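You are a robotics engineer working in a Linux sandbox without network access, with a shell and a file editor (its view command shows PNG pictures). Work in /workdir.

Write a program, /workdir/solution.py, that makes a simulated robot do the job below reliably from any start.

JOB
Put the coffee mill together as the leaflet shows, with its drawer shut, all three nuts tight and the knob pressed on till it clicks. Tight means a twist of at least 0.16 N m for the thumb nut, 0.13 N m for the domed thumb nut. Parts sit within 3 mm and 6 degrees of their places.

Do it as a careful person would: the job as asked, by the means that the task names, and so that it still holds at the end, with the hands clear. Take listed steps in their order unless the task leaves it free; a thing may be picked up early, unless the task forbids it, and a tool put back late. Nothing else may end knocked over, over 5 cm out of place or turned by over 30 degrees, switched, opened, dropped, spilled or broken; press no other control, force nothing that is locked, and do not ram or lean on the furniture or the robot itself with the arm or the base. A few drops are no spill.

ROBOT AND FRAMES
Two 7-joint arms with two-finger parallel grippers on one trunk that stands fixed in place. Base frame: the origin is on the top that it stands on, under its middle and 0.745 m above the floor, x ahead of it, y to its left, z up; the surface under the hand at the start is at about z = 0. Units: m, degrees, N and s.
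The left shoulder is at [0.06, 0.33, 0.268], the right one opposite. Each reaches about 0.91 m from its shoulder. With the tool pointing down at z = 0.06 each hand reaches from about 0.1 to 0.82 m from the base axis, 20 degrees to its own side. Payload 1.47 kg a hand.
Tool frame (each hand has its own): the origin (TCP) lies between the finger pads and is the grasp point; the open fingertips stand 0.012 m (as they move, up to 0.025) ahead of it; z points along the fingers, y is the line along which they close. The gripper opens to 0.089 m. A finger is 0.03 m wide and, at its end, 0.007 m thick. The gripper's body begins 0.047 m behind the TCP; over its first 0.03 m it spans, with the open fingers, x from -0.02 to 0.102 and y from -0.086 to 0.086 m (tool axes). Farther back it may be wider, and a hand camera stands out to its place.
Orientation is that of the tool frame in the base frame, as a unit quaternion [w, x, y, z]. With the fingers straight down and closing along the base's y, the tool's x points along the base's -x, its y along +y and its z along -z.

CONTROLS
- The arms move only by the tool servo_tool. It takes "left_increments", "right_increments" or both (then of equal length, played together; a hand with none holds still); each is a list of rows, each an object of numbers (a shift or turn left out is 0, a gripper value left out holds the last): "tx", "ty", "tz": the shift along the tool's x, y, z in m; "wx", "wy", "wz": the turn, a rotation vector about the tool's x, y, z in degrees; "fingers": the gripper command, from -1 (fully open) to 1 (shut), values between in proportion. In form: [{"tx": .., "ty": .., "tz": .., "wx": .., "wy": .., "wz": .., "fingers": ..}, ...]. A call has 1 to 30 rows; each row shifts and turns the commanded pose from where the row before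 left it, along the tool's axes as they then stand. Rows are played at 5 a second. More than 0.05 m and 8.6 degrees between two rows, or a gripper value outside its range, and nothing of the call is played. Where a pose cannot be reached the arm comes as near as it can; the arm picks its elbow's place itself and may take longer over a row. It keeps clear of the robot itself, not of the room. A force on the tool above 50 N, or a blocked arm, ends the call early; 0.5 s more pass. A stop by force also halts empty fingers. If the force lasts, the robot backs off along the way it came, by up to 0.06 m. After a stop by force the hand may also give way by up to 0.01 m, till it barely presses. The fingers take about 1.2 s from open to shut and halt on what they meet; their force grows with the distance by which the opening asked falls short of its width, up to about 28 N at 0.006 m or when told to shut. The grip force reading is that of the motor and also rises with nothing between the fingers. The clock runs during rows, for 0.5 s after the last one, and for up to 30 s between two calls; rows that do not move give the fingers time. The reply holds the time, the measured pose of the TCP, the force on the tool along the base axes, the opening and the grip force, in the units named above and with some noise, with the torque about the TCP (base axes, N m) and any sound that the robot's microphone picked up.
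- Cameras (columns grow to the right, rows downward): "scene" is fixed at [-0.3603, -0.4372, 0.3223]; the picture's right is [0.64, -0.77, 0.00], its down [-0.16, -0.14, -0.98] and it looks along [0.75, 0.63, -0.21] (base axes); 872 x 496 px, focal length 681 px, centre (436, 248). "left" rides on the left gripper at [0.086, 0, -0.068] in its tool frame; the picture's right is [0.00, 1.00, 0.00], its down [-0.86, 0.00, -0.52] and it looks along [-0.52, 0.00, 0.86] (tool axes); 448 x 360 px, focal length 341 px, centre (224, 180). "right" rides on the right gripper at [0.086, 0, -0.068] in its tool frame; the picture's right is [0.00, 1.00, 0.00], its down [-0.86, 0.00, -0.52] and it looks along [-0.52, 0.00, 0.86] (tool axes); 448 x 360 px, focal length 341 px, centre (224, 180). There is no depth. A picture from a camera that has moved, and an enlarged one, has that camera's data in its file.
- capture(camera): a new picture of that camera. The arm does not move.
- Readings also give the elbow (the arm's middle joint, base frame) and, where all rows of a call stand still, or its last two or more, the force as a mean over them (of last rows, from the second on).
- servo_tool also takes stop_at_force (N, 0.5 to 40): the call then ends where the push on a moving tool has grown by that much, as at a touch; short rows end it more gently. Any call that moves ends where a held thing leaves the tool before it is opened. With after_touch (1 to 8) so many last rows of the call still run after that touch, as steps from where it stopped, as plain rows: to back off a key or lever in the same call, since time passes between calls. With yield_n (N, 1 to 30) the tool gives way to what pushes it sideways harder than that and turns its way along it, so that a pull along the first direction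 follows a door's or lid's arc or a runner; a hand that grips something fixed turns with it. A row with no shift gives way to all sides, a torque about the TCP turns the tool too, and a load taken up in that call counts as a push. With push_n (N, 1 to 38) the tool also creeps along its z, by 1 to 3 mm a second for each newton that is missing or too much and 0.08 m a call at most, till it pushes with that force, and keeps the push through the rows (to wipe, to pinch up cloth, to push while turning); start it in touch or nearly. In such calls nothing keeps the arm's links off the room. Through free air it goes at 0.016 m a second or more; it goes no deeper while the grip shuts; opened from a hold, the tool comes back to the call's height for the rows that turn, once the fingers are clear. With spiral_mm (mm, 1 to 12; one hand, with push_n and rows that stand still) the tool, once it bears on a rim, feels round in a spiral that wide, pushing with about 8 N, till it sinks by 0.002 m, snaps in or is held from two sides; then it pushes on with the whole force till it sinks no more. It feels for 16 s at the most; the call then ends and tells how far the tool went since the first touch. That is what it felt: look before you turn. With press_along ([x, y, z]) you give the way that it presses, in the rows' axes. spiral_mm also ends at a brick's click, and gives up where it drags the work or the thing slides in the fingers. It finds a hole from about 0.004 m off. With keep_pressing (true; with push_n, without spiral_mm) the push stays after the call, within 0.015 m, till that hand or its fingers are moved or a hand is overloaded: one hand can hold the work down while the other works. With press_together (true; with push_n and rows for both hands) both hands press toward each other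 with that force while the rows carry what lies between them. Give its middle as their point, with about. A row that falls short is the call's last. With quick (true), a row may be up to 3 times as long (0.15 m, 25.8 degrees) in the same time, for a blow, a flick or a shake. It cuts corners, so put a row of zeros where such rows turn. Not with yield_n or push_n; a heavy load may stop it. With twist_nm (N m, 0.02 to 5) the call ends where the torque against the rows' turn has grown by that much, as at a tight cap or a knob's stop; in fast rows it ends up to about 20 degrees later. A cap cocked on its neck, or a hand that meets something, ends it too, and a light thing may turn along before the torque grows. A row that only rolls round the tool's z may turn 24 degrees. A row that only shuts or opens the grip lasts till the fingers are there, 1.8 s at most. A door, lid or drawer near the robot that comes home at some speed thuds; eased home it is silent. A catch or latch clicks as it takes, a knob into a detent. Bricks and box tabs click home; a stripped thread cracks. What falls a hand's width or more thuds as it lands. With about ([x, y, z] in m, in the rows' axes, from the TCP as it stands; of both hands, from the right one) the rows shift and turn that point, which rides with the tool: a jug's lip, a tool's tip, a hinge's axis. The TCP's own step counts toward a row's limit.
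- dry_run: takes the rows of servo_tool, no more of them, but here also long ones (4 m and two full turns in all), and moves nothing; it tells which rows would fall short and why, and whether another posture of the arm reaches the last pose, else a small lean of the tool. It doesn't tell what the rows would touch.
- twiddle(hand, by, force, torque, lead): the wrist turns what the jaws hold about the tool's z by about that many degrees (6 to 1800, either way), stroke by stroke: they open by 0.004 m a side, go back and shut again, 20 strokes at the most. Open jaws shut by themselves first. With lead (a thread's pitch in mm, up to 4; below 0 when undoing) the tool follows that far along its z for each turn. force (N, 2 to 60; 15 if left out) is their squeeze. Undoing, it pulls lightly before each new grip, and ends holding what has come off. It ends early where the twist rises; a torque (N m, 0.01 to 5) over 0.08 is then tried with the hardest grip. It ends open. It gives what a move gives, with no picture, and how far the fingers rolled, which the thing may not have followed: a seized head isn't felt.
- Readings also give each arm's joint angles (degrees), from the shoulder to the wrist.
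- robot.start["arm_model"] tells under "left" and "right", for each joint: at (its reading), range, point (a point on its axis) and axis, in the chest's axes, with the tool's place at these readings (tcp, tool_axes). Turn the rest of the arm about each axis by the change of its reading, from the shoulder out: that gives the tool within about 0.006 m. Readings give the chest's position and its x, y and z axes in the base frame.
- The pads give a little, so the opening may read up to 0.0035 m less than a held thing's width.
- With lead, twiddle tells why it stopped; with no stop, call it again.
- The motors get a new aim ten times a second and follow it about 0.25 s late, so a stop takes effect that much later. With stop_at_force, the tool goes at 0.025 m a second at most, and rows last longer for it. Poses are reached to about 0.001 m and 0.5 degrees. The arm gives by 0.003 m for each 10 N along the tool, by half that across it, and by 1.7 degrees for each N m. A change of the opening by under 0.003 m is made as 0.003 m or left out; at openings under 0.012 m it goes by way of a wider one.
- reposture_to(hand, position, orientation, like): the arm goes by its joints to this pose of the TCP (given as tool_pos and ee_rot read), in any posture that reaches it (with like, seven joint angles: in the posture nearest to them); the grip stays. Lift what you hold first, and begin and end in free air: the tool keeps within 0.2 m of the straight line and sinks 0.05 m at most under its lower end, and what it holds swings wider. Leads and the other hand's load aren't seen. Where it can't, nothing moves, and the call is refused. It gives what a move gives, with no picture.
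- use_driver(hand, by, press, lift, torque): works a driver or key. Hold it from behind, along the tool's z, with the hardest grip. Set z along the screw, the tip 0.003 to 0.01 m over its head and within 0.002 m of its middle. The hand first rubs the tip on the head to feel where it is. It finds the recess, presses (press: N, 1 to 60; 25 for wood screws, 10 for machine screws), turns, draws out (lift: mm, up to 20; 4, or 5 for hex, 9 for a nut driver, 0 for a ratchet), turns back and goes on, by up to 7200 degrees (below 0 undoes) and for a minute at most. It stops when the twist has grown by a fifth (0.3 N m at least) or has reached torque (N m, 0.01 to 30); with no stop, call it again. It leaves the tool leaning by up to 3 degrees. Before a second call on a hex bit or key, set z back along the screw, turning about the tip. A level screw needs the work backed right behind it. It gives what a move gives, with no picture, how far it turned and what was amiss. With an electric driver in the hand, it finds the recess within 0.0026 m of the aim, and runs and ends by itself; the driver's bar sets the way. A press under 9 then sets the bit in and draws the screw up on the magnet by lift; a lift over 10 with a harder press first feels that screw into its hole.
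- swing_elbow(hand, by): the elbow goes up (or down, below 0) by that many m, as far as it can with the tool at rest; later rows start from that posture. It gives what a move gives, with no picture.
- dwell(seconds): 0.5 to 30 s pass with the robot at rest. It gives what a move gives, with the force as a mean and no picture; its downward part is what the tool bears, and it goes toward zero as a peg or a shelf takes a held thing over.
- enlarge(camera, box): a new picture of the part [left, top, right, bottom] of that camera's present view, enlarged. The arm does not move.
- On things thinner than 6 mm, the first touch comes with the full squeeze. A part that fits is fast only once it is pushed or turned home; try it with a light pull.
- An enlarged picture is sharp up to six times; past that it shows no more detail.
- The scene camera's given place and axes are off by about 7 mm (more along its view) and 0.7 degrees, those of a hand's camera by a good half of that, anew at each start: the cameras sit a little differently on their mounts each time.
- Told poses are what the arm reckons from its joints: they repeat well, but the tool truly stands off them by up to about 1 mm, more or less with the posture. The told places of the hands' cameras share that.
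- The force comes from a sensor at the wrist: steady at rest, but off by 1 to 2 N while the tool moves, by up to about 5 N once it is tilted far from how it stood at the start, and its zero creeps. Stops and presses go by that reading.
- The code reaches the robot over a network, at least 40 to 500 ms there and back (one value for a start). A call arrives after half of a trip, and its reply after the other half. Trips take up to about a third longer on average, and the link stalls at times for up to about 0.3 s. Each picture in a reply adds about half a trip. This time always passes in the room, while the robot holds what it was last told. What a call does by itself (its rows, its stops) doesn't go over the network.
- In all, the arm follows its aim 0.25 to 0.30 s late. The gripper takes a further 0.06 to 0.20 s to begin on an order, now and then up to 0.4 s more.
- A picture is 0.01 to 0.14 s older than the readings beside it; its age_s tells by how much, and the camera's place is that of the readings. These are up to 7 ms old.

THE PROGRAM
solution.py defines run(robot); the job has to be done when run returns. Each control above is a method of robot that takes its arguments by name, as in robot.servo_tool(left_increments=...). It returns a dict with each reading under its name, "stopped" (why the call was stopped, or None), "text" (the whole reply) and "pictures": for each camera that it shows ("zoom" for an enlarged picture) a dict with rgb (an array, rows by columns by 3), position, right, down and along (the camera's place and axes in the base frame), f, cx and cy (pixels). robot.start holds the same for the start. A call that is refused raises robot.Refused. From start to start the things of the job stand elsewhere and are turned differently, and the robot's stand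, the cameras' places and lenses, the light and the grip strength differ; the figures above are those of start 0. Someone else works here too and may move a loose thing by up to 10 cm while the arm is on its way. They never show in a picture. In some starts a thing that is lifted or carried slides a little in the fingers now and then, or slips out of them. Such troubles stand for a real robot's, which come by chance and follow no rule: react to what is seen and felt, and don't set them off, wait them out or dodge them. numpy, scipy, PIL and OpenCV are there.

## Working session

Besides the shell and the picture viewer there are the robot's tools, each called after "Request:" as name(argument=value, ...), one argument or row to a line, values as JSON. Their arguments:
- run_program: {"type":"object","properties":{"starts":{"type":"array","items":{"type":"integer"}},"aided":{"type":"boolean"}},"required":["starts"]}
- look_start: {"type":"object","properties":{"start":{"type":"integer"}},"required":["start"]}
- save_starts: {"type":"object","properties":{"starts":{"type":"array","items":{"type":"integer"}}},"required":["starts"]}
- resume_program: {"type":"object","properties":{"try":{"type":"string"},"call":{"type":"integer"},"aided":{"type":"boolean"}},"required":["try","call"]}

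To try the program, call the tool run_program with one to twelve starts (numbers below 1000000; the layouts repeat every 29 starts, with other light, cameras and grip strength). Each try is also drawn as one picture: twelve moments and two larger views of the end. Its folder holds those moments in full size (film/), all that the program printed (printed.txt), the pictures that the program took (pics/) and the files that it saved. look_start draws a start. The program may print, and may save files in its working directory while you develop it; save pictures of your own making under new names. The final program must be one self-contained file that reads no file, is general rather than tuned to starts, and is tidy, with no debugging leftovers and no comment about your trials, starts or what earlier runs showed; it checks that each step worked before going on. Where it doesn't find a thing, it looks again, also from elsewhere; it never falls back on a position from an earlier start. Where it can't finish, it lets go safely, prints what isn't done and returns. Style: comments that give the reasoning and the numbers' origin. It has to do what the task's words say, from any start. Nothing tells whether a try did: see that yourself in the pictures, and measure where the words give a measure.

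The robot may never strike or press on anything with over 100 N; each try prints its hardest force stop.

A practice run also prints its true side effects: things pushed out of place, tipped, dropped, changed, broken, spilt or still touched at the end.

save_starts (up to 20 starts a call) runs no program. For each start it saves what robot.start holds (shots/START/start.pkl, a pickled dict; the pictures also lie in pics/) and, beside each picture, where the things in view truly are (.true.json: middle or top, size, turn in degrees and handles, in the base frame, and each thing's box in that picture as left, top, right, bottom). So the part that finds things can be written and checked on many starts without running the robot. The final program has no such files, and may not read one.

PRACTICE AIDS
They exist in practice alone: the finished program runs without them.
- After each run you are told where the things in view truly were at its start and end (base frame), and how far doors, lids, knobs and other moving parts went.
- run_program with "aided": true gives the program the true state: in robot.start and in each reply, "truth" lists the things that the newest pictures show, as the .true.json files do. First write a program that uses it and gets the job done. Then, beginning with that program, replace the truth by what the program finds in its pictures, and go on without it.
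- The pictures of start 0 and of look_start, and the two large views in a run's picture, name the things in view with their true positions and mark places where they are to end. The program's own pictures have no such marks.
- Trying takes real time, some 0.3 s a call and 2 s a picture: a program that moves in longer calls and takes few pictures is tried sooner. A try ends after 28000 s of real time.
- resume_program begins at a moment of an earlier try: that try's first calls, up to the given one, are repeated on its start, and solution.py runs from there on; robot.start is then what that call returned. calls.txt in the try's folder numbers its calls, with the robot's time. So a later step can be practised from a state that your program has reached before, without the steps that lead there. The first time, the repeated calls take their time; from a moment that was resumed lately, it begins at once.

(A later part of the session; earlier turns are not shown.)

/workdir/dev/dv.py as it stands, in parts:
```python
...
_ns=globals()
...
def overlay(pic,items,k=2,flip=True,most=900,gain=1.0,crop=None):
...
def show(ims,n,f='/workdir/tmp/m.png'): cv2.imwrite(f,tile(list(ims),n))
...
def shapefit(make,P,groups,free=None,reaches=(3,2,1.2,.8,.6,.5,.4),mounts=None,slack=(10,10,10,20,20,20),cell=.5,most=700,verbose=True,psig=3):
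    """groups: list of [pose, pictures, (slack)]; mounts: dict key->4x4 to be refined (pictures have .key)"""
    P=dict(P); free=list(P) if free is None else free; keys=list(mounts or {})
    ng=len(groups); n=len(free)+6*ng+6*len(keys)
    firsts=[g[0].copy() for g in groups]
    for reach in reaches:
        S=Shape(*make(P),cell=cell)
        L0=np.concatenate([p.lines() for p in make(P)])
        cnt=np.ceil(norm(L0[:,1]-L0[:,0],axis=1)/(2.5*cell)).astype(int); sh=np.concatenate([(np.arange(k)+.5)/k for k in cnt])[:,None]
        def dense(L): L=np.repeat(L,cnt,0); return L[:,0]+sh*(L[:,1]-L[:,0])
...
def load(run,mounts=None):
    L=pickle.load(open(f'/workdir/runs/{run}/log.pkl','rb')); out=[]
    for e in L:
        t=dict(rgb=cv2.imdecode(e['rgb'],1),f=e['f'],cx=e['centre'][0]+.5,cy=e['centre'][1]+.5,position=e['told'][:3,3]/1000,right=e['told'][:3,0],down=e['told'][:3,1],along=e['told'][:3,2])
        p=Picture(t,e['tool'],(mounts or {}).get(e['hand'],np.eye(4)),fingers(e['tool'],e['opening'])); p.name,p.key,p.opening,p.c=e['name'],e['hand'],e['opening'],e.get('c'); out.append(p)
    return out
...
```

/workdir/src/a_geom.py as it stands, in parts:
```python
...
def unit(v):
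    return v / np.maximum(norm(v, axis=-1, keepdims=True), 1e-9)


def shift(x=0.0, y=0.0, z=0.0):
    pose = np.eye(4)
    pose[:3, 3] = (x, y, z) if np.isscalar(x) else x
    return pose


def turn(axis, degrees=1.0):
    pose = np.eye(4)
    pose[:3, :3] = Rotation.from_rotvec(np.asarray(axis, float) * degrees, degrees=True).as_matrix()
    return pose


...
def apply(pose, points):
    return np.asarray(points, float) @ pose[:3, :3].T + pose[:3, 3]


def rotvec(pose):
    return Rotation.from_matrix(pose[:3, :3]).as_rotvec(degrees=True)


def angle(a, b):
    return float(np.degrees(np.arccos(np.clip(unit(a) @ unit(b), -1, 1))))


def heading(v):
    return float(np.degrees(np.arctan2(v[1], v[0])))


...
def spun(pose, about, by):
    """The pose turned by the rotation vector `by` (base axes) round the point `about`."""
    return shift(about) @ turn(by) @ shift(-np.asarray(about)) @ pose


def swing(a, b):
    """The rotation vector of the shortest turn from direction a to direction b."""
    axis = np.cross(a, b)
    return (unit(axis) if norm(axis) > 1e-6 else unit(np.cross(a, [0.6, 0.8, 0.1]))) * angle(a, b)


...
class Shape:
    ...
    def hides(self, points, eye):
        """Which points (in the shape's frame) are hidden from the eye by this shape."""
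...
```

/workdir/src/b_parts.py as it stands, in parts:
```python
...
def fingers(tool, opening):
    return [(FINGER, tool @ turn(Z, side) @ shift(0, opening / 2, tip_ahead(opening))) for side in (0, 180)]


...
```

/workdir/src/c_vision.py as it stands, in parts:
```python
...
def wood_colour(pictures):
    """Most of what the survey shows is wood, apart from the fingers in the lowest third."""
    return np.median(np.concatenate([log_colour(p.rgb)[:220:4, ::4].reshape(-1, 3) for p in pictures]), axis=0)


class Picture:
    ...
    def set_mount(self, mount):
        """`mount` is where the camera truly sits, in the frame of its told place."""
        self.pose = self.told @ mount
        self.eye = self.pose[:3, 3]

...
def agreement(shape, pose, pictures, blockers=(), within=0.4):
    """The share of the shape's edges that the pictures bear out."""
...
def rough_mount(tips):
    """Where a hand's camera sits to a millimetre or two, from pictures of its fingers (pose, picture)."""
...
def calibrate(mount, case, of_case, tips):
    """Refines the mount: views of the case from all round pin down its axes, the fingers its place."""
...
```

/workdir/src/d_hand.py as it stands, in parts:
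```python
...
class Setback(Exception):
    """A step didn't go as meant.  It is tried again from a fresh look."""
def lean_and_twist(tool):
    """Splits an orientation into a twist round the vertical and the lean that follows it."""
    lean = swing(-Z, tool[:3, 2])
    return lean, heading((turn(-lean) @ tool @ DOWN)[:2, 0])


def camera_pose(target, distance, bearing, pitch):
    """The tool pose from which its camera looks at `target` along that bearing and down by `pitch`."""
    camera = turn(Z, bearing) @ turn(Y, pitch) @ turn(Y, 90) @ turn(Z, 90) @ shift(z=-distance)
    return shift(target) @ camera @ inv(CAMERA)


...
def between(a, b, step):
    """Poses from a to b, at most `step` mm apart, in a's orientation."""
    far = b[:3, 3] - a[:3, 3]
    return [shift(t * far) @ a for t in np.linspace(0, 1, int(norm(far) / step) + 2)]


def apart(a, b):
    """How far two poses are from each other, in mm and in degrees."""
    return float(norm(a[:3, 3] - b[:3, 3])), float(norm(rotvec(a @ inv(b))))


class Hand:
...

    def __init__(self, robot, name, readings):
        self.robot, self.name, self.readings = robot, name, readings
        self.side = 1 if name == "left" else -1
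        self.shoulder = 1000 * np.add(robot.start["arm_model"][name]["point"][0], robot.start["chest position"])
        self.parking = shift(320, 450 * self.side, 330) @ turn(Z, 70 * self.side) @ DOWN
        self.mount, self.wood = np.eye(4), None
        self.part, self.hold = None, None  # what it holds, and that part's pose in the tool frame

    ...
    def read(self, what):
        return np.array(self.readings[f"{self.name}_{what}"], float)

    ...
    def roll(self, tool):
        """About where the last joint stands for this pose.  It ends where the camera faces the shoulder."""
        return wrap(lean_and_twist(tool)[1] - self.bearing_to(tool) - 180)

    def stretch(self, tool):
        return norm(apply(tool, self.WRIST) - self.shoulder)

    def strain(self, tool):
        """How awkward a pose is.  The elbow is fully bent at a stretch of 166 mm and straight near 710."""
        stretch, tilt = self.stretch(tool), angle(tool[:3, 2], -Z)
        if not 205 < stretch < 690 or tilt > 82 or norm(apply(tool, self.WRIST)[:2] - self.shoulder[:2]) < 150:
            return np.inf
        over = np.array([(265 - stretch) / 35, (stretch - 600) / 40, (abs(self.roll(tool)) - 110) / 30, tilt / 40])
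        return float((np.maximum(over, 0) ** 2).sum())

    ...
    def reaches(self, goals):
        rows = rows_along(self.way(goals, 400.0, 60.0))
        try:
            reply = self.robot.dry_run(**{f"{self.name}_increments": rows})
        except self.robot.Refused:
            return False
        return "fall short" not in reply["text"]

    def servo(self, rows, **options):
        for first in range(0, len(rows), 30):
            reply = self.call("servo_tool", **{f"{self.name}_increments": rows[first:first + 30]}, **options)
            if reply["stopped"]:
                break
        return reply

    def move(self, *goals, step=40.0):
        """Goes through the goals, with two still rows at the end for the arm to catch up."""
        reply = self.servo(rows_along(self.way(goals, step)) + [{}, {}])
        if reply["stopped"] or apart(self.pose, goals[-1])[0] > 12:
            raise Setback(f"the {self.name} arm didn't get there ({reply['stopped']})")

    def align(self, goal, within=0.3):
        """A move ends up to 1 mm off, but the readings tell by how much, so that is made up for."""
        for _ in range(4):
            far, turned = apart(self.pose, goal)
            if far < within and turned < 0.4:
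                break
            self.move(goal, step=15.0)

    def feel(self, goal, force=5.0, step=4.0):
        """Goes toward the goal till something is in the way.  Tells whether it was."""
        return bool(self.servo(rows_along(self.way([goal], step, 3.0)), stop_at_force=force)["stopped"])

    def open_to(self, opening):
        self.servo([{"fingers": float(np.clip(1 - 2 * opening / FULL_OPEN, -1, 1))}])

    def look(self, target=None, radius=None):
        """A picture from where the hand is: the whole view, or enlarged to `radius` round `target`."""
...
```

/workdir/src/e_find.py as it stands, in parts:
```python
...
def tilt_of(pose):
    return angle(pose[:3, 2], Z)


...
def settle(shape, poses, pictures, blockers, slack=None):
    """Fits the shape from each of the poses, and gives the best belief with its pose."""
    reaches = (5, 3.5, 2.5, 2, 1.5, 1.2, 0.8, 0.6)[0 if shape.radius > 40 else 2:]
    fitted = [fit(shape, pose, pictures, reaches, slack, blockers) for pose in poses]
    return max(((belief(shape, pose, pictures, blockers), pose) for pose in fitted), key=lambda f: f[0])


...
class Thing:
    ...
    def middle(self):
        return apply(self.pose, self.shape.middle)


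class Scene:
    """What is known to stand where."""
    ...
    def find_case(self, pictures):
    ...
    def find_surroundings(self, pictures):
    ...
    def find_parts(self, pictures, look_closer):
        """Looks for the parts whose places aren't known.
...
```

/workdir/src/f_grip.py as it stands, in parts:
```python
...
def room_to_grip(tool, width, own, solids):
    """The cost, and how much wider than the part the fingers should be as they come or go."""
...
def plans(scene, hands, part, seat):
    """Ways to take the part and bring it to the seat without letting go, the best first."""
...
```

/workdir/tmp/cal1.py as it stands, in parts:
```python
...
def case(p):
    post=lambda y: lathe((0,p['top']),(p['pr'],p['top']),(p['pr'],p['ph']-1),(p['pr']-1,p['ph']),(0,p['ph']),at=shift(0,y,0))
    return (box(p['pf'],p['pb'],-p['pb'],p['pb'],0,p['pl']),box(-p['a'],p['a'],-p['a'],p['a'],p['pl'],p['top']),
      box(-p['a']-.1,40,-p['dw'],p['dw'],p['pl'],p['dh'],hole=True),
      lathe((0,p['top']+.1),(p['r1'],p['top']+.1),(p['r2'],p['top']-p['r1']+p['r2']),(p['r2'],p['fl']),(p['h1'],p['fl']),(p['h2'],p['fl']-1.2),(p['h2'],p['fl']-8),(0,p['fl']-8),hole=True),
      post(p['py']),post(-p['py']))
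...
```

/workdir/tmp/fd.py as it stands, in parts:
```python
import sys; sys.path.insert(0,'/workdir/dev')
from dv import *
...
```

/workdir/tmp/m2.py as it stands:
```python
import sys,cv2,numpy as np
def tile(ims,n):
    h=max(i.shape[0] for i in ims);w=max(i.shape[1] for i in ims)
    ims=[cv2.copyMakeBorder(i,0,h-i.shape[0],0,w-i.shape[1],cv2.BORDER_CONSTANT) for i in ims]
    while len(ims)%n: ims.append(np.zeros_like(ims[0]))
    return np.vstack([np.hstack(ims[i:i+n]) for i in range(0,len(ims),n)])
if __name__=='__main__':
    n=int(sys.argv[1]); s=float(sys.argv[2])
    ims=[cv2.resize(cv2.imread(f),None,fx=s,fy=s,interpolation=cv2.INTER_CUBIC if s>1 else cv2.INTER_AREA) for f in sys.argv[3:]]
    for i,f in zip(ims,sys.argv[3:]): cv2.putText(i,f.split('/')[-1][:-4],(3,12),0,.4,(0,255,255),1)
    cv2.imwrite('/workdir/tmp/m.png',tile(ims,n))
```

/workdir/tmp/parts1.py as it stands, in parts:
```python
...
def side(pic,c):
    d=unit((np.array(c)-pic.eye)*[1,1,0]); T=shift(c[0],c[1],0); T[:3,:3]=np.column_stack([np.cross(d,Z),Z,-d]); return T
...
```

```bash
cd /workdir; cat > src/g_work.py <<'E'
# ---------------------------------------------------------------------------------------------
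# The two hands in the scene: getting about, looking, picking up and putting down.
# ---------------------------------------------------------------------------------------------
class Bench:
    def __init__(self, robot):
        readings = dict(robot.start)
        self.hands = [Hand(robot, name, readings) for name in ("right", "left")]
        self.scene = Scene(kit(), [hand.shoulder for hand in self.hands])

    def other(self, hand):
        return self.hands[hand is self.hands[0]]

    def hand_for(self, point):
        """The hand on whose side of the case the point lies."""
        return self.hands[int(point[1] > self.scene.case.pose[1, 3])]

    # ---- getting about ----

    def routes(self, hand, goal):
        """Ways to the goal as lists of poses, the lower ones first."""
        start = hand.pose
        far = norm(start[:2, 3] - goal[:2, 3]) > 130
        # On a long way an empty hand keeps above all loose things, wherever they may be by now.
        lowest_top = 200 if far and not hand.part else min(start[2, 3], goal[2, 3])
        if not far or min(start[2, 3], goal[2, 3]) >= lowest_top:
            yield [goal]
        for top in lowest_top + np.array([0, 30, 65, 110, 160, 220, 290]):
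            up, over = (shift(z=max(0.0, top - pose[2, 3])) @ pose for pose in (start, goal))
            yield [up, over, goal]
            poses = hand.way([up, over])[len(hand.way([up])):]
            nearest = min(poses, key=hand.stretch)
            if hand.stretch(nearest) < 300:
                outward = unit((apply(nearest, hand.WRIST) - hand.shoulder) * [1, 1, 0] + 40 * X)
                yield [up, shift(outward * (320 - hand.stretch(nearest))) @ nearest, over, goal]

    def travel(self, hand, goal):
        """Takes the hand, with what it holds, to the goal by the first way that is free."""
        other = self.other(hand)
        solids = self.scene.solids(hand.part) + [(PALM, other.pose), *fingers(other.pose, other.opening)]
        points, ends = hand.points(), (hand.pose, goal)
        room = [gap(apply(end, points), solids) for end in ends]
        least_stretch = min(205, *map(hand.stretch, ends)) - 5

        def free(pose):
            # Close to the ends the way can't be wider than it is there.
            away = [norm(pose[:2, 3] - end[:2, 3]) + 2 * apart(pose, end)[1] for end in ends]
            need = min(18, *(r + 0.3 * a for r, a in zip(room, away))) - 1.5
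            return hand.stretch(pose) > least_stretch and gap(apply(pose, points), solids, need + 1) > need

        for goals in self.routes(hand, goal):
            if all(map(free, hand.way(goals, 18.0, 6.0))) and hand.reaches(goals):
                return hand.move(*goals, step=25.0 if hand.part else 40.0)
        raise Setback(f"the {hand.name} hand has no free way")

    def park(self, hand):
        if apart(hand.pose, hand.parking)[0] > 20:
            self.travel(hand, hand.parking)

    # ---- looking ----

    def view(self, hand, target, distance, bearing, pitch, unlike=(), blockers=()):
        """Brings the camera about so far from the target, from another side than the pictures `unlike`."""
        self.park(self.other(hand))
        options = []
        for farther, round_by, steeper in itertools.product((0, 50, -40), range(-180, 180, 20), (0, -14, 14)):
            tool = camera_pose(target, distance + farther, bearing + round_by, pitch + steeper)
            eye = (tool @ CAMERA)[:3, 3]
            cost = 0.6 * hand.strain(tool) + (round_by / 70) ** 2 + (steeper / 20) ** 2 + (farther / 70) ** 2
            cost += sum((max(0, 38 - angle(eye - target, p.eye - target)) / 9) ** 2 for p in unlike)
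            options.append((cost, tool, eye))
        options = [option for option in sorted(options, key=lambda o: o[0])[:60] if option[0] < np.inf]
        around = target + 12.0 * np.array([X, -X, Y, -Y, Z])

        def hidden(eye):
            return sum(shape.hides(apply(inv(at), around), apply(inv(at), eye)).sum() for shape, at in blockers)

        tries = 0
        for _, tool, _ in sorted(options, key=lambda o: o[0] + hidden(o[2])):
            if tries < 8 and gap(apply(tool, hand.points()), self.scene.solids(hand.part), 30) > 25:
                try:
                    return self.travel(hand, tool)
                except Setback:
                    tries += 1
        raise Setback(f"the {hand.name} hand finds no place to look from")

    def look_closer(self, point, radius, hand=None, blockers=None):
        """Two enlarged pictures of the point, from two sides."""
        hand, pictures = hand or self.hand_for(point), []
        blockers = self.scene.blockers() if blockers is None else blockers
        for _ in range(2):
            bearing = lean_and_twist(hand.pose)[1]
            self.view(hand, point, max(250, 2.6 * radius), bearing, 59, pictures, blockers)
            pictures.append(hand.look(point, radius))
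        return pictures

    def look_sideways(self, hand, shots):
        """Pictures (target, radius) from where the hand is and from either side, without turning it.

        Seen like this, what is left of the camera's error is the same for a part and for its seat.
        """
        home, pictures = hand.pose, [[hand.look(*shot)] for shot in shots]
        points, solids = hand.points(), self.scene.solids(hand.part)
        for aside in (1, -1):
            for offset in ((0, 50, -10), (0, 45, -45), (-30, 30, -40), (30, 20, -50)):
                goal = home @ shift(*np.multiply(offset, (1, aside, 1)))
                way = np.vstack([apply(pose, points) for pose in between(hand.pose, goal, 15)[1:]])
                if hand.stretch(goal) > 195 and gap(way, solids) > 6:
                    hand.move(goal)
                    for series, shot in zip(pictures, shots):
                        series.append(hand.look(*shot))
                    break
        self.travel(hand, home)
        return pictures

    def survey(self, distance=340, pitch=75, rows=(230, 450)):
        """Whole pictures of all the table within reach, each hand taking its side."""
        pictures = {}
        for hand, columns in zip(self.hands, ((-370, -230, -90, 50), (520, 380, 240, 100))):
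            pictures[hand] = []
            for i, y in enumerate(columns):
                for x in rows[::1 if i % 2 else -1]:
                    target = np.array([x, y, 0.0])
                    bearing = heading(target - hand.shoulder) + 45 * hand.side
                    self.view(hand, target, distance, hand.side * max(0, hand.side * bearing), pitch)
                    pictures[hand].append(hand.look())
        return pictures

    def get_bearings(self):
        """Surveys the table and finds out how the hands' cameras sit."""
        pictures, tips = self.survey(), {}
        for hand in self.hands[::-1]:
            hand.wood = wood_colour(pictures[hand])
            self.view(hand, np.array([230.0, 90.0, 0.0]), 380, 30 * hand.side, 59)
            shots = [hand.look(apply(hand.pose, (0, y, 0)), 27) for y in (-48, 48)]
            hand.open_to(30)
            hand.servo([{}])
            shots.append(hand.look(apply(hand.pose, (0, 0, 10)), 30))
            hand.open_to(FULL_OPEN)
            tips[hand] = [(pose, picture) for picture in shots for _, pose in picture.blockers]
            for picture in shots:
                picture.blockers = []
            hand.mount = rough_mount(tips[hand])
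            for picture in pictures[hand]:
                picture.wood = hand.wood
                picture.set_mount(hand.mount)
        everything = sum(pictures.values(), [])
        if not self.scene.find_case(everything):
            raise Setback("the case wasn't found")
        for hand in self.hands:
            top, of_case = apply(self.scene.case.pose, (0, 0, CASE_TOP)), []
            for distance, bearing, pitch in ((230, 0, 59), (370, 0, 70), (330, 70, 50), (270, 140, 70)):
                self.view(hand, top, distance, hand.side * bearing, pitch)
                of_case.append(hand.look(top, 120))
            self.scene.case.pose, hand.mount = calibrate(hand.mount, self.scene.case.pose, of_case, tips[hand])
            trace("mount", hand.name, hand.mount[:3, 3], rotvec(hand.mount), self.scene.case.pose[:3, 3], agreement(CASE, self.scene.case.pose, of_case))
            for picture in pictures[hand]:
                picture.set_mount(hand.mount)
        self.scene.find_surroundings(everything)
        self.scene.find_parts(everything, self.look_closer)

    def measure(self, part, pictures, blockers):
        """Fits a resting part anew.  A tilt too small to be told from none is taken as none."""
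        sure, pose = settle(part.shape, [part.pose], pictures, blockers)
        if tilt_of(pose) < max(1.2, 80 / part.shape.radius):
            pose = spun(pose, apply(pose, part.shape.middle), swing(pose[:3, 2], Z))
            pose = fit(part.shape, pose, pictures, (0.8, 0.6, 0.5), (5, 5, 5, 0.01, 0.01, 10), blockers)
        return sure, pose

    # ---- picking up and putting down ----

    def choose(self, part, seat):
        """The best plan that the arm can carry out, or None."""
        if not part.shape.period and tilt_of(part.pose) > 5:
            # With its y level, a round part offers a grip in which both fingers are equally high.
            part.pose = part.pose @ turn(Z, heading(part.pose[2, :2]))
        for plan in itertools.islice(plans(self.scene, self.hands, part, seat), 12):
            pick, place = part.pose @ plan.grip, plan.place @ plan.grip
            self.park(self.other(plan.hand))
            high = [shift(z=max(40, 230 - pose[2, 3])) @ pose for pose in (pick, place)]
            if plan.hand.reaches([high[0], pick]) and plan.hand.reaches([high[1], place]):
                trace("plan", part.name, plan.hand.name, round(plan.cost, 1), "tilts", round(angle(pick[:3, 2], -Z)), round(angle(place[:3, 2], -Z)), "rolls", round(plan.hand.roll(pick)), round(plan.hand.roll(place)), "grip", plan.grip[:3, 3], plan.spread)
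                return plan
        return None

    def pick(self, part, plan):
        hand, shape = plan.hand, part.shape
        self.travel(hand, part.pose @ plan.grip @ shift(z=-STAND_OFF))
        hand.open_to(plan.width + plan.spread)
        pictures, = self.look_sideways(hand, [(part.middle, shape.radius + 8)])
        sure, pose = self.measure(part, pictures, self.scene.blockers(part))
        trace("before pick", round(sure, 2), apply(pose, shape.middle) - part.middle, round(tilt_of(pose), 1), show=(pictures, [(shape, pose)]))
        far, turned = apart(pose @ plan.grip, part.pose @ plan.grip)
        if sure < 0.45 or far > 6 or turned > 10:
            part.pose = None
            raise Setback(f"the {part.name} isn't where it was")
        part.pose, tool = pose, pose @ plan.grip
        hand.move(tool @ shift(z=-STAND_OFF), step=15.0)
        if hand.feel(tool, 6.0, 5.0):
            trace("touched", (inv(tool) @ hand.pose)[:3, 3])
            if apart(hand.pose, tool)[0] > 2:
                hand.move(hand.pose @ shift(z=-STAND_OFF), step=15.0)
                part.pose = None
                raise Setback(f"something is in the way of gripping the {part.name}")
            tool = hand.pose @ shift(z=-0.7)
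        hand.align(tool)
        hand.open_to(0)
        hand.servo([{}])
        trace("gripped", hand.opening, plan.width, hand.read("wrist_force"))
        # The pads give by up to 3.5 mm.
        if not max(plan.width - 4.5, 0.4) < hand.opening < plan.width + 2:
            hand.open_to(plan.width + plan.spread)
            hand.move(hand.pose @ shift(z=-STAND_OFF), step=15.0)
            part.pose = None
            raise Setback(f"the grip on the {part.name} failed")
        hand.part, hand.hold = part, shift(y=-(inv(hand.pose) @ tool)[1, 3]) @ inv(hand.pose) @ pose
        hand.gripped = hand.opening
        hand.first_seen = self.in_hand(hand)[1]
        hand.move(shift(z=20) @ hand.pose, step=8.0)
        trace("lifted", hand.opening, hand.read("wrist_force"))

    def in_hand(self, hand, near=None):
        """The belief in the held part's pose in the tool frame as a picture shows it, and that pose."""
        shape, tool = hand.part.shape, hand.pose
        pose = tool @ (hand.hold if near is None else near)
        picture = hand.look(apply(pose, shape.middle), shape.radius + 5)
        pose = fit(shape, pose, [picture], (2.5, 1.5, 1, 0.6, 0.4, 0.3), (2, 0.5, 2, 3, 6, 3), (), tool[:3, :3])
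        change = inv(tool) @ pose @ inv(hand.hold)
        trace("in hand", round(agreement(shape, pose, [picture]), 2), apply(change, apply(hand.hold, shape.middle)) - apply(hand.hold, shape.middle), rotvec(change), show=([picture], [(shape, pose)]))
        return agreement(shape, pose, [picture]), inv(tool) @ pose

    def let_go(self, hand, width):
        part, tool = hand.part, hand.pose
        _, spread = room_to_grip(tool, width, (part.shape, part.pose), self.scene.solids(part))
        hand.part = None
        hand.open_to(width + (spread or 7))
        hand.move(tool @ shift(z=-STAND_OFF), step=12.0)
E
cat >> dev/dv.py <<'E'
_T={'n':0,'robot':None}
def trace(*a,show=None):
    rb=_T['robot']; tag=''
    if show is not None and rb is not None:
        _T['n']+=1; tag=f"[v{_T['n']}]"
        ims=[overlay(p,show[1],1,most=350) for p in show[0]]; cv2.imwrite(f"v{_T['n']}.jpg",tile(ims,len(ims)))
    print(f"#{rb.n}" if rb else '',*[round(float(x),2) if isinstance(x,(float,np.floating)) else np.round(x,1) if isinstance(x,np.ndarray) else x for x in a],tag,flush=True)
class Counted:
    def __init__(s,robot): s._r=robot; s.n=0; s.start=robot.start; s.Refused=robot.Refused; _T['robot']=s; s.last=None
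    def __getattr__(s,k):
        f=getattr(s._r,k)
        def g(**kw):
            s.n+=1; s.last=f(**kw); return s.last
        return g
def save(b,name):
    sc=b.scene; kind=lambda t:[k for k in('BOARD','HOLDER','BATTENS') if _ns[k] is t.shape][0]
    st=dict(parts=[(p.pose,p.fitted) for p in sc.parts],case=sc.case.pose,leaflet=sc.leaflet.pose,boards=[(kind(t),t.pose) for t in sc.boards],bare=sc.bare,cloth=getattr(sc,'cloth',None),
      hands=[{k:(sc.parts.index(v) if k=='part' and v else v) for k,v in vars(h).items() if k not in('robot','readings')} for h in b.hands],readings={k:v for k,v in b.hands[0].readings.items() if k!='pictures'})
    b.hands[0].servo([{}]); n=_T['robot'].n
    pickle.dump(st,open(f'state_{name}.pkl','wb')); print(f'=== saved {name} at call {n}  t={b.hands[0].readings["t"]} cpu={time.process_time():.0f}',flush=True)
def restore(robot,path,cls,start):
    st=pickle.load(open(path,'rb')); s0=pickle.load(open(f'/workdir/shots/{start%29}/start.pkl','rb'))
    robot.start={**s0,**st['readings'],**{k:v for k,v in robot.start.items() if k!='pictures' and v is not None}}; robot.start['pictures']=st.get('wide') or s0['pictures']
    b=cls(robot); sc=b.scene
    for p,(T,f) in zip(sc.parts,st['parts']): p.pose,p.fitted=T,f
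    sc.case.pose,sc.leaflet.pose,sc.bare=st['case'],st['leaflet'],st['bare']; sc.boards=[Thing(k,_ns[k],T) for k,T in st['boards']]
    if st.get('cloth') is not None: sc.cloth=st['cloth']
    for h,d in zip(b.hands,st['hands']):
        vars(h).update(d); h.part=sc.parts[d['part']] if d['part'] is not None else None
    return b
def report(b):
    for p in b.scene.parts: print(p.name,'MISSING' if p.pose is None else (p.middle.round().tolist(),round(tilt_of(p.pose))),end='; ')
    print([ (t.pose[:2,3].round().tolist(),t.shape is HOLDER) for t in b.scene.boards[1::2]],None if b.scene.leaflet.pose is None else b.scene.leaflet.pose[:2,3])
E
cat > solution.py <<'E'
import os; os.environ['OMP_NUM_THREADS']=os.environ['OPENBLAS_NUM_THREADS']='1'
import sys; sys.path.insert(0,'/workdir/dev')
from dv import *
def run(robot):
    robot=Counted(robot); b=Bench(robot); t0=time.time()
    b.get_bearings(); report(b); save(b,'found'); print('real',time.time()-t0)
E
```

```text
(no output)
```

Request:
run_program(
  starts=[7],
  aided=true,
)

```text
start 7: the program ran to its end; ended at 267 s after 187 calls; force stops 0; side effects: none; picture: runs/013_start7/film.png
truly, at the start (base frame, m): mill case middle [0.34, 0.09, 0.071], turned -90.0 degrees; grounds drawer middle [0.248, 0.364, 0.03], turned 59.0 degrees; burr spindle middle [0.493, 0.181, 0.056], turned 179.0 degrees; burr ring middle [0.366, 0.261, 0.024], turned -124.0 degrees; copper hopper middle [0.425, 0.365, 0.031], turned -90.0 degrees; bridge bar middle [0.38, -0.13, 0.022], turned -90.0 degrees; half lid middle [0.451, -0.068, 0.024], turned -90.0 degrees; half lid middle [0.533, -0.121, 0.014], turned 39.0 degrees; notched wheel middle [0.308, -0.045, 0.016], turned -90.0 degrees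; mill crank middle [0.335, -0.127, 0.022], turned 78.0 degrees; thumb nut middle [0.399, -0.015, 0.017], turned -62.0 degrees; thumb nut middle [0.201, -0.135, 0.007], turned -46.0 degrees; crank knob middle [0.248, -0.275, 0.014], turned -143.0 degrees; domed thumb nut middle [0.498, -0.201, 0.01], turned 137.0 degrees; crank board middle [0.35, -0.13, 0.009], turned -90.0 degrees; mill leaflet middle [0.633, 0.223, 0.133], turned -90.0 degrees
truly, at the end (base frame, m): mill case middle [0.34, 0.09, 0.071], turned -90.0 degrees; grounds drawer middle [0.248, 0.364, 0.03], turned 59.0 degrees; burr spindle middle [0.493, 0.181, 0.056], turned 179.0 degrees; burr ring middle [0.366, 0.261, 0.024], turned -124.0 degrees; copper hopper middle [0.425, 0.365, 0.031], turned -90.0 degrees; bridge bar middle [0.38, -0.13, 0.022], turned -90.0 degrees; half lid middle [0.451, -0.068, 0.024], turned -90.0 degrees; half lid middle [0.533, -0.121, 0.014], turned 39.0 degrees; notched wheel middle [0.308, -0.045, 0.016], turned -90.0 degrees; mill crank middle [0.335, -0.127, 0.022], turned 78.0 degrees; thumb nut middle [0.399, -0.015, 0.017], turned -62.0 degrees; thumb nut middle [0.201, -0.135, 0.007], turned -46.0 degrees; crank knob middle [0.248, -0.275, 0.014], turned -143.0 degrees; domed thumb nut middle [0.498, -0.201, 0.01], turned 137.0 degrees; hopper board middle [0.35, 0.31, 0.013], turned -90.0 degrees; mill leaflet middle [0.633, 0.223, 0.133], turned -90.0 degrees
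#82 mount right [-0.6 -0.1  2.7] [-0.   0.1 -0.1] [348.9  90.4  -0.5] 0.73 
#96 mount left [ 0.9  4.2 -7.2] [-0.  -0.4  0.1] [348.7  90.2  -0.4] 0.72 
#102 candidate hopper [428. 368.] (0, 0) 0.7 
#110 candidate bridge bar [ 384. -132.] (0, 0) 0.84 
#118 candidate spindle [496. 184.] (0, 0) 0.66 
#126 candidate crank [ 336. -128.] (0, 0) 0.65 
#132 candidate half lid [448. -68.] (0, 0) 0.77 
#138 candidate half lid [ 536. -120.] (0, 0) 0.71 
#146 candidate burr ring [368. 260.] (0, 0) 0.79 
#154 candidate knob [ 252. -276.] (0, 180) 0.7 
#160 candidate notched wheel [308. -44.] (0, 180) 0.85 
#166 candidate domed nut [ 500. -200.] (0, 180) 0.89 
#172 candidate thumb nut [ 204. -136.] (0, 180) 0.86 
#178 candidate thumb nut [400. -16.] (0, 180) 0.88 
#186 candidate drawer [292. 328.] (0, 40) 0.66 
drawer ([248.0, 364.0, 29.0], 0); spindle ([493.0, 181.0, 56.0], 0); burr ring ([366.0, 261.0, 24.0], 0); hopper ([425.0, 365.0, 31.0], 0); bridge bar ([381.0, -129.0, 21.0], 1); thumb nut ([202.0, -135.0, 7.0], 1); thumb nut ([400.0, -14.0, 16.0], 1); half lid ([452.0, -67.0, 23.0], 0); half lid ([534.0, -120.0, 13.0], 0); notched wheel ([308.0, -44.0, 15.0], 1); crank ([336.0, -127.0, 21.0], 1); domed nut ([499.0, -200.0, 10.0], 1); knob ([249.0, -275.0, 12.0], 94); [([314.0, 311.0], True), ([347.0, 549.0], False), ([351.0, -130.0], False)] [536.17 351.13]
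=== saved found at call 187  t=266.5 cpu=39
real 195.45138001441956
```

```bash
cd /workdir; ls; wc -l src/*.py dev/*.py; cat solution.py
```

```text
dev
pics
runs
shots
solution.py
src
start0
tmp
  241 src/a_geom.py
  111 src/b_parts.py
  289 src/c_vision.py
  166 src/d_hand.py
  237 src/e_find.py
  149 src/f_grip.py
  236 src/g_work.py
   39 dev/collect1.py
  121 dev/dv.py
   46 dev/ex.py
 1635 total
import os; os.environ['OMP_NUM_THREADS']=os.environ['OPENBLAS_NUM_THREADS']='1'
import sys; sys.path.insert(0,'/workdir/dev')
from dv import *
def run(robot):
    robot=Counted(robot); b=Bench(robot); t0=time.time()
    b.get_bearings(); report(b); save(b,'found'); print('real',time.time()-t0)
```

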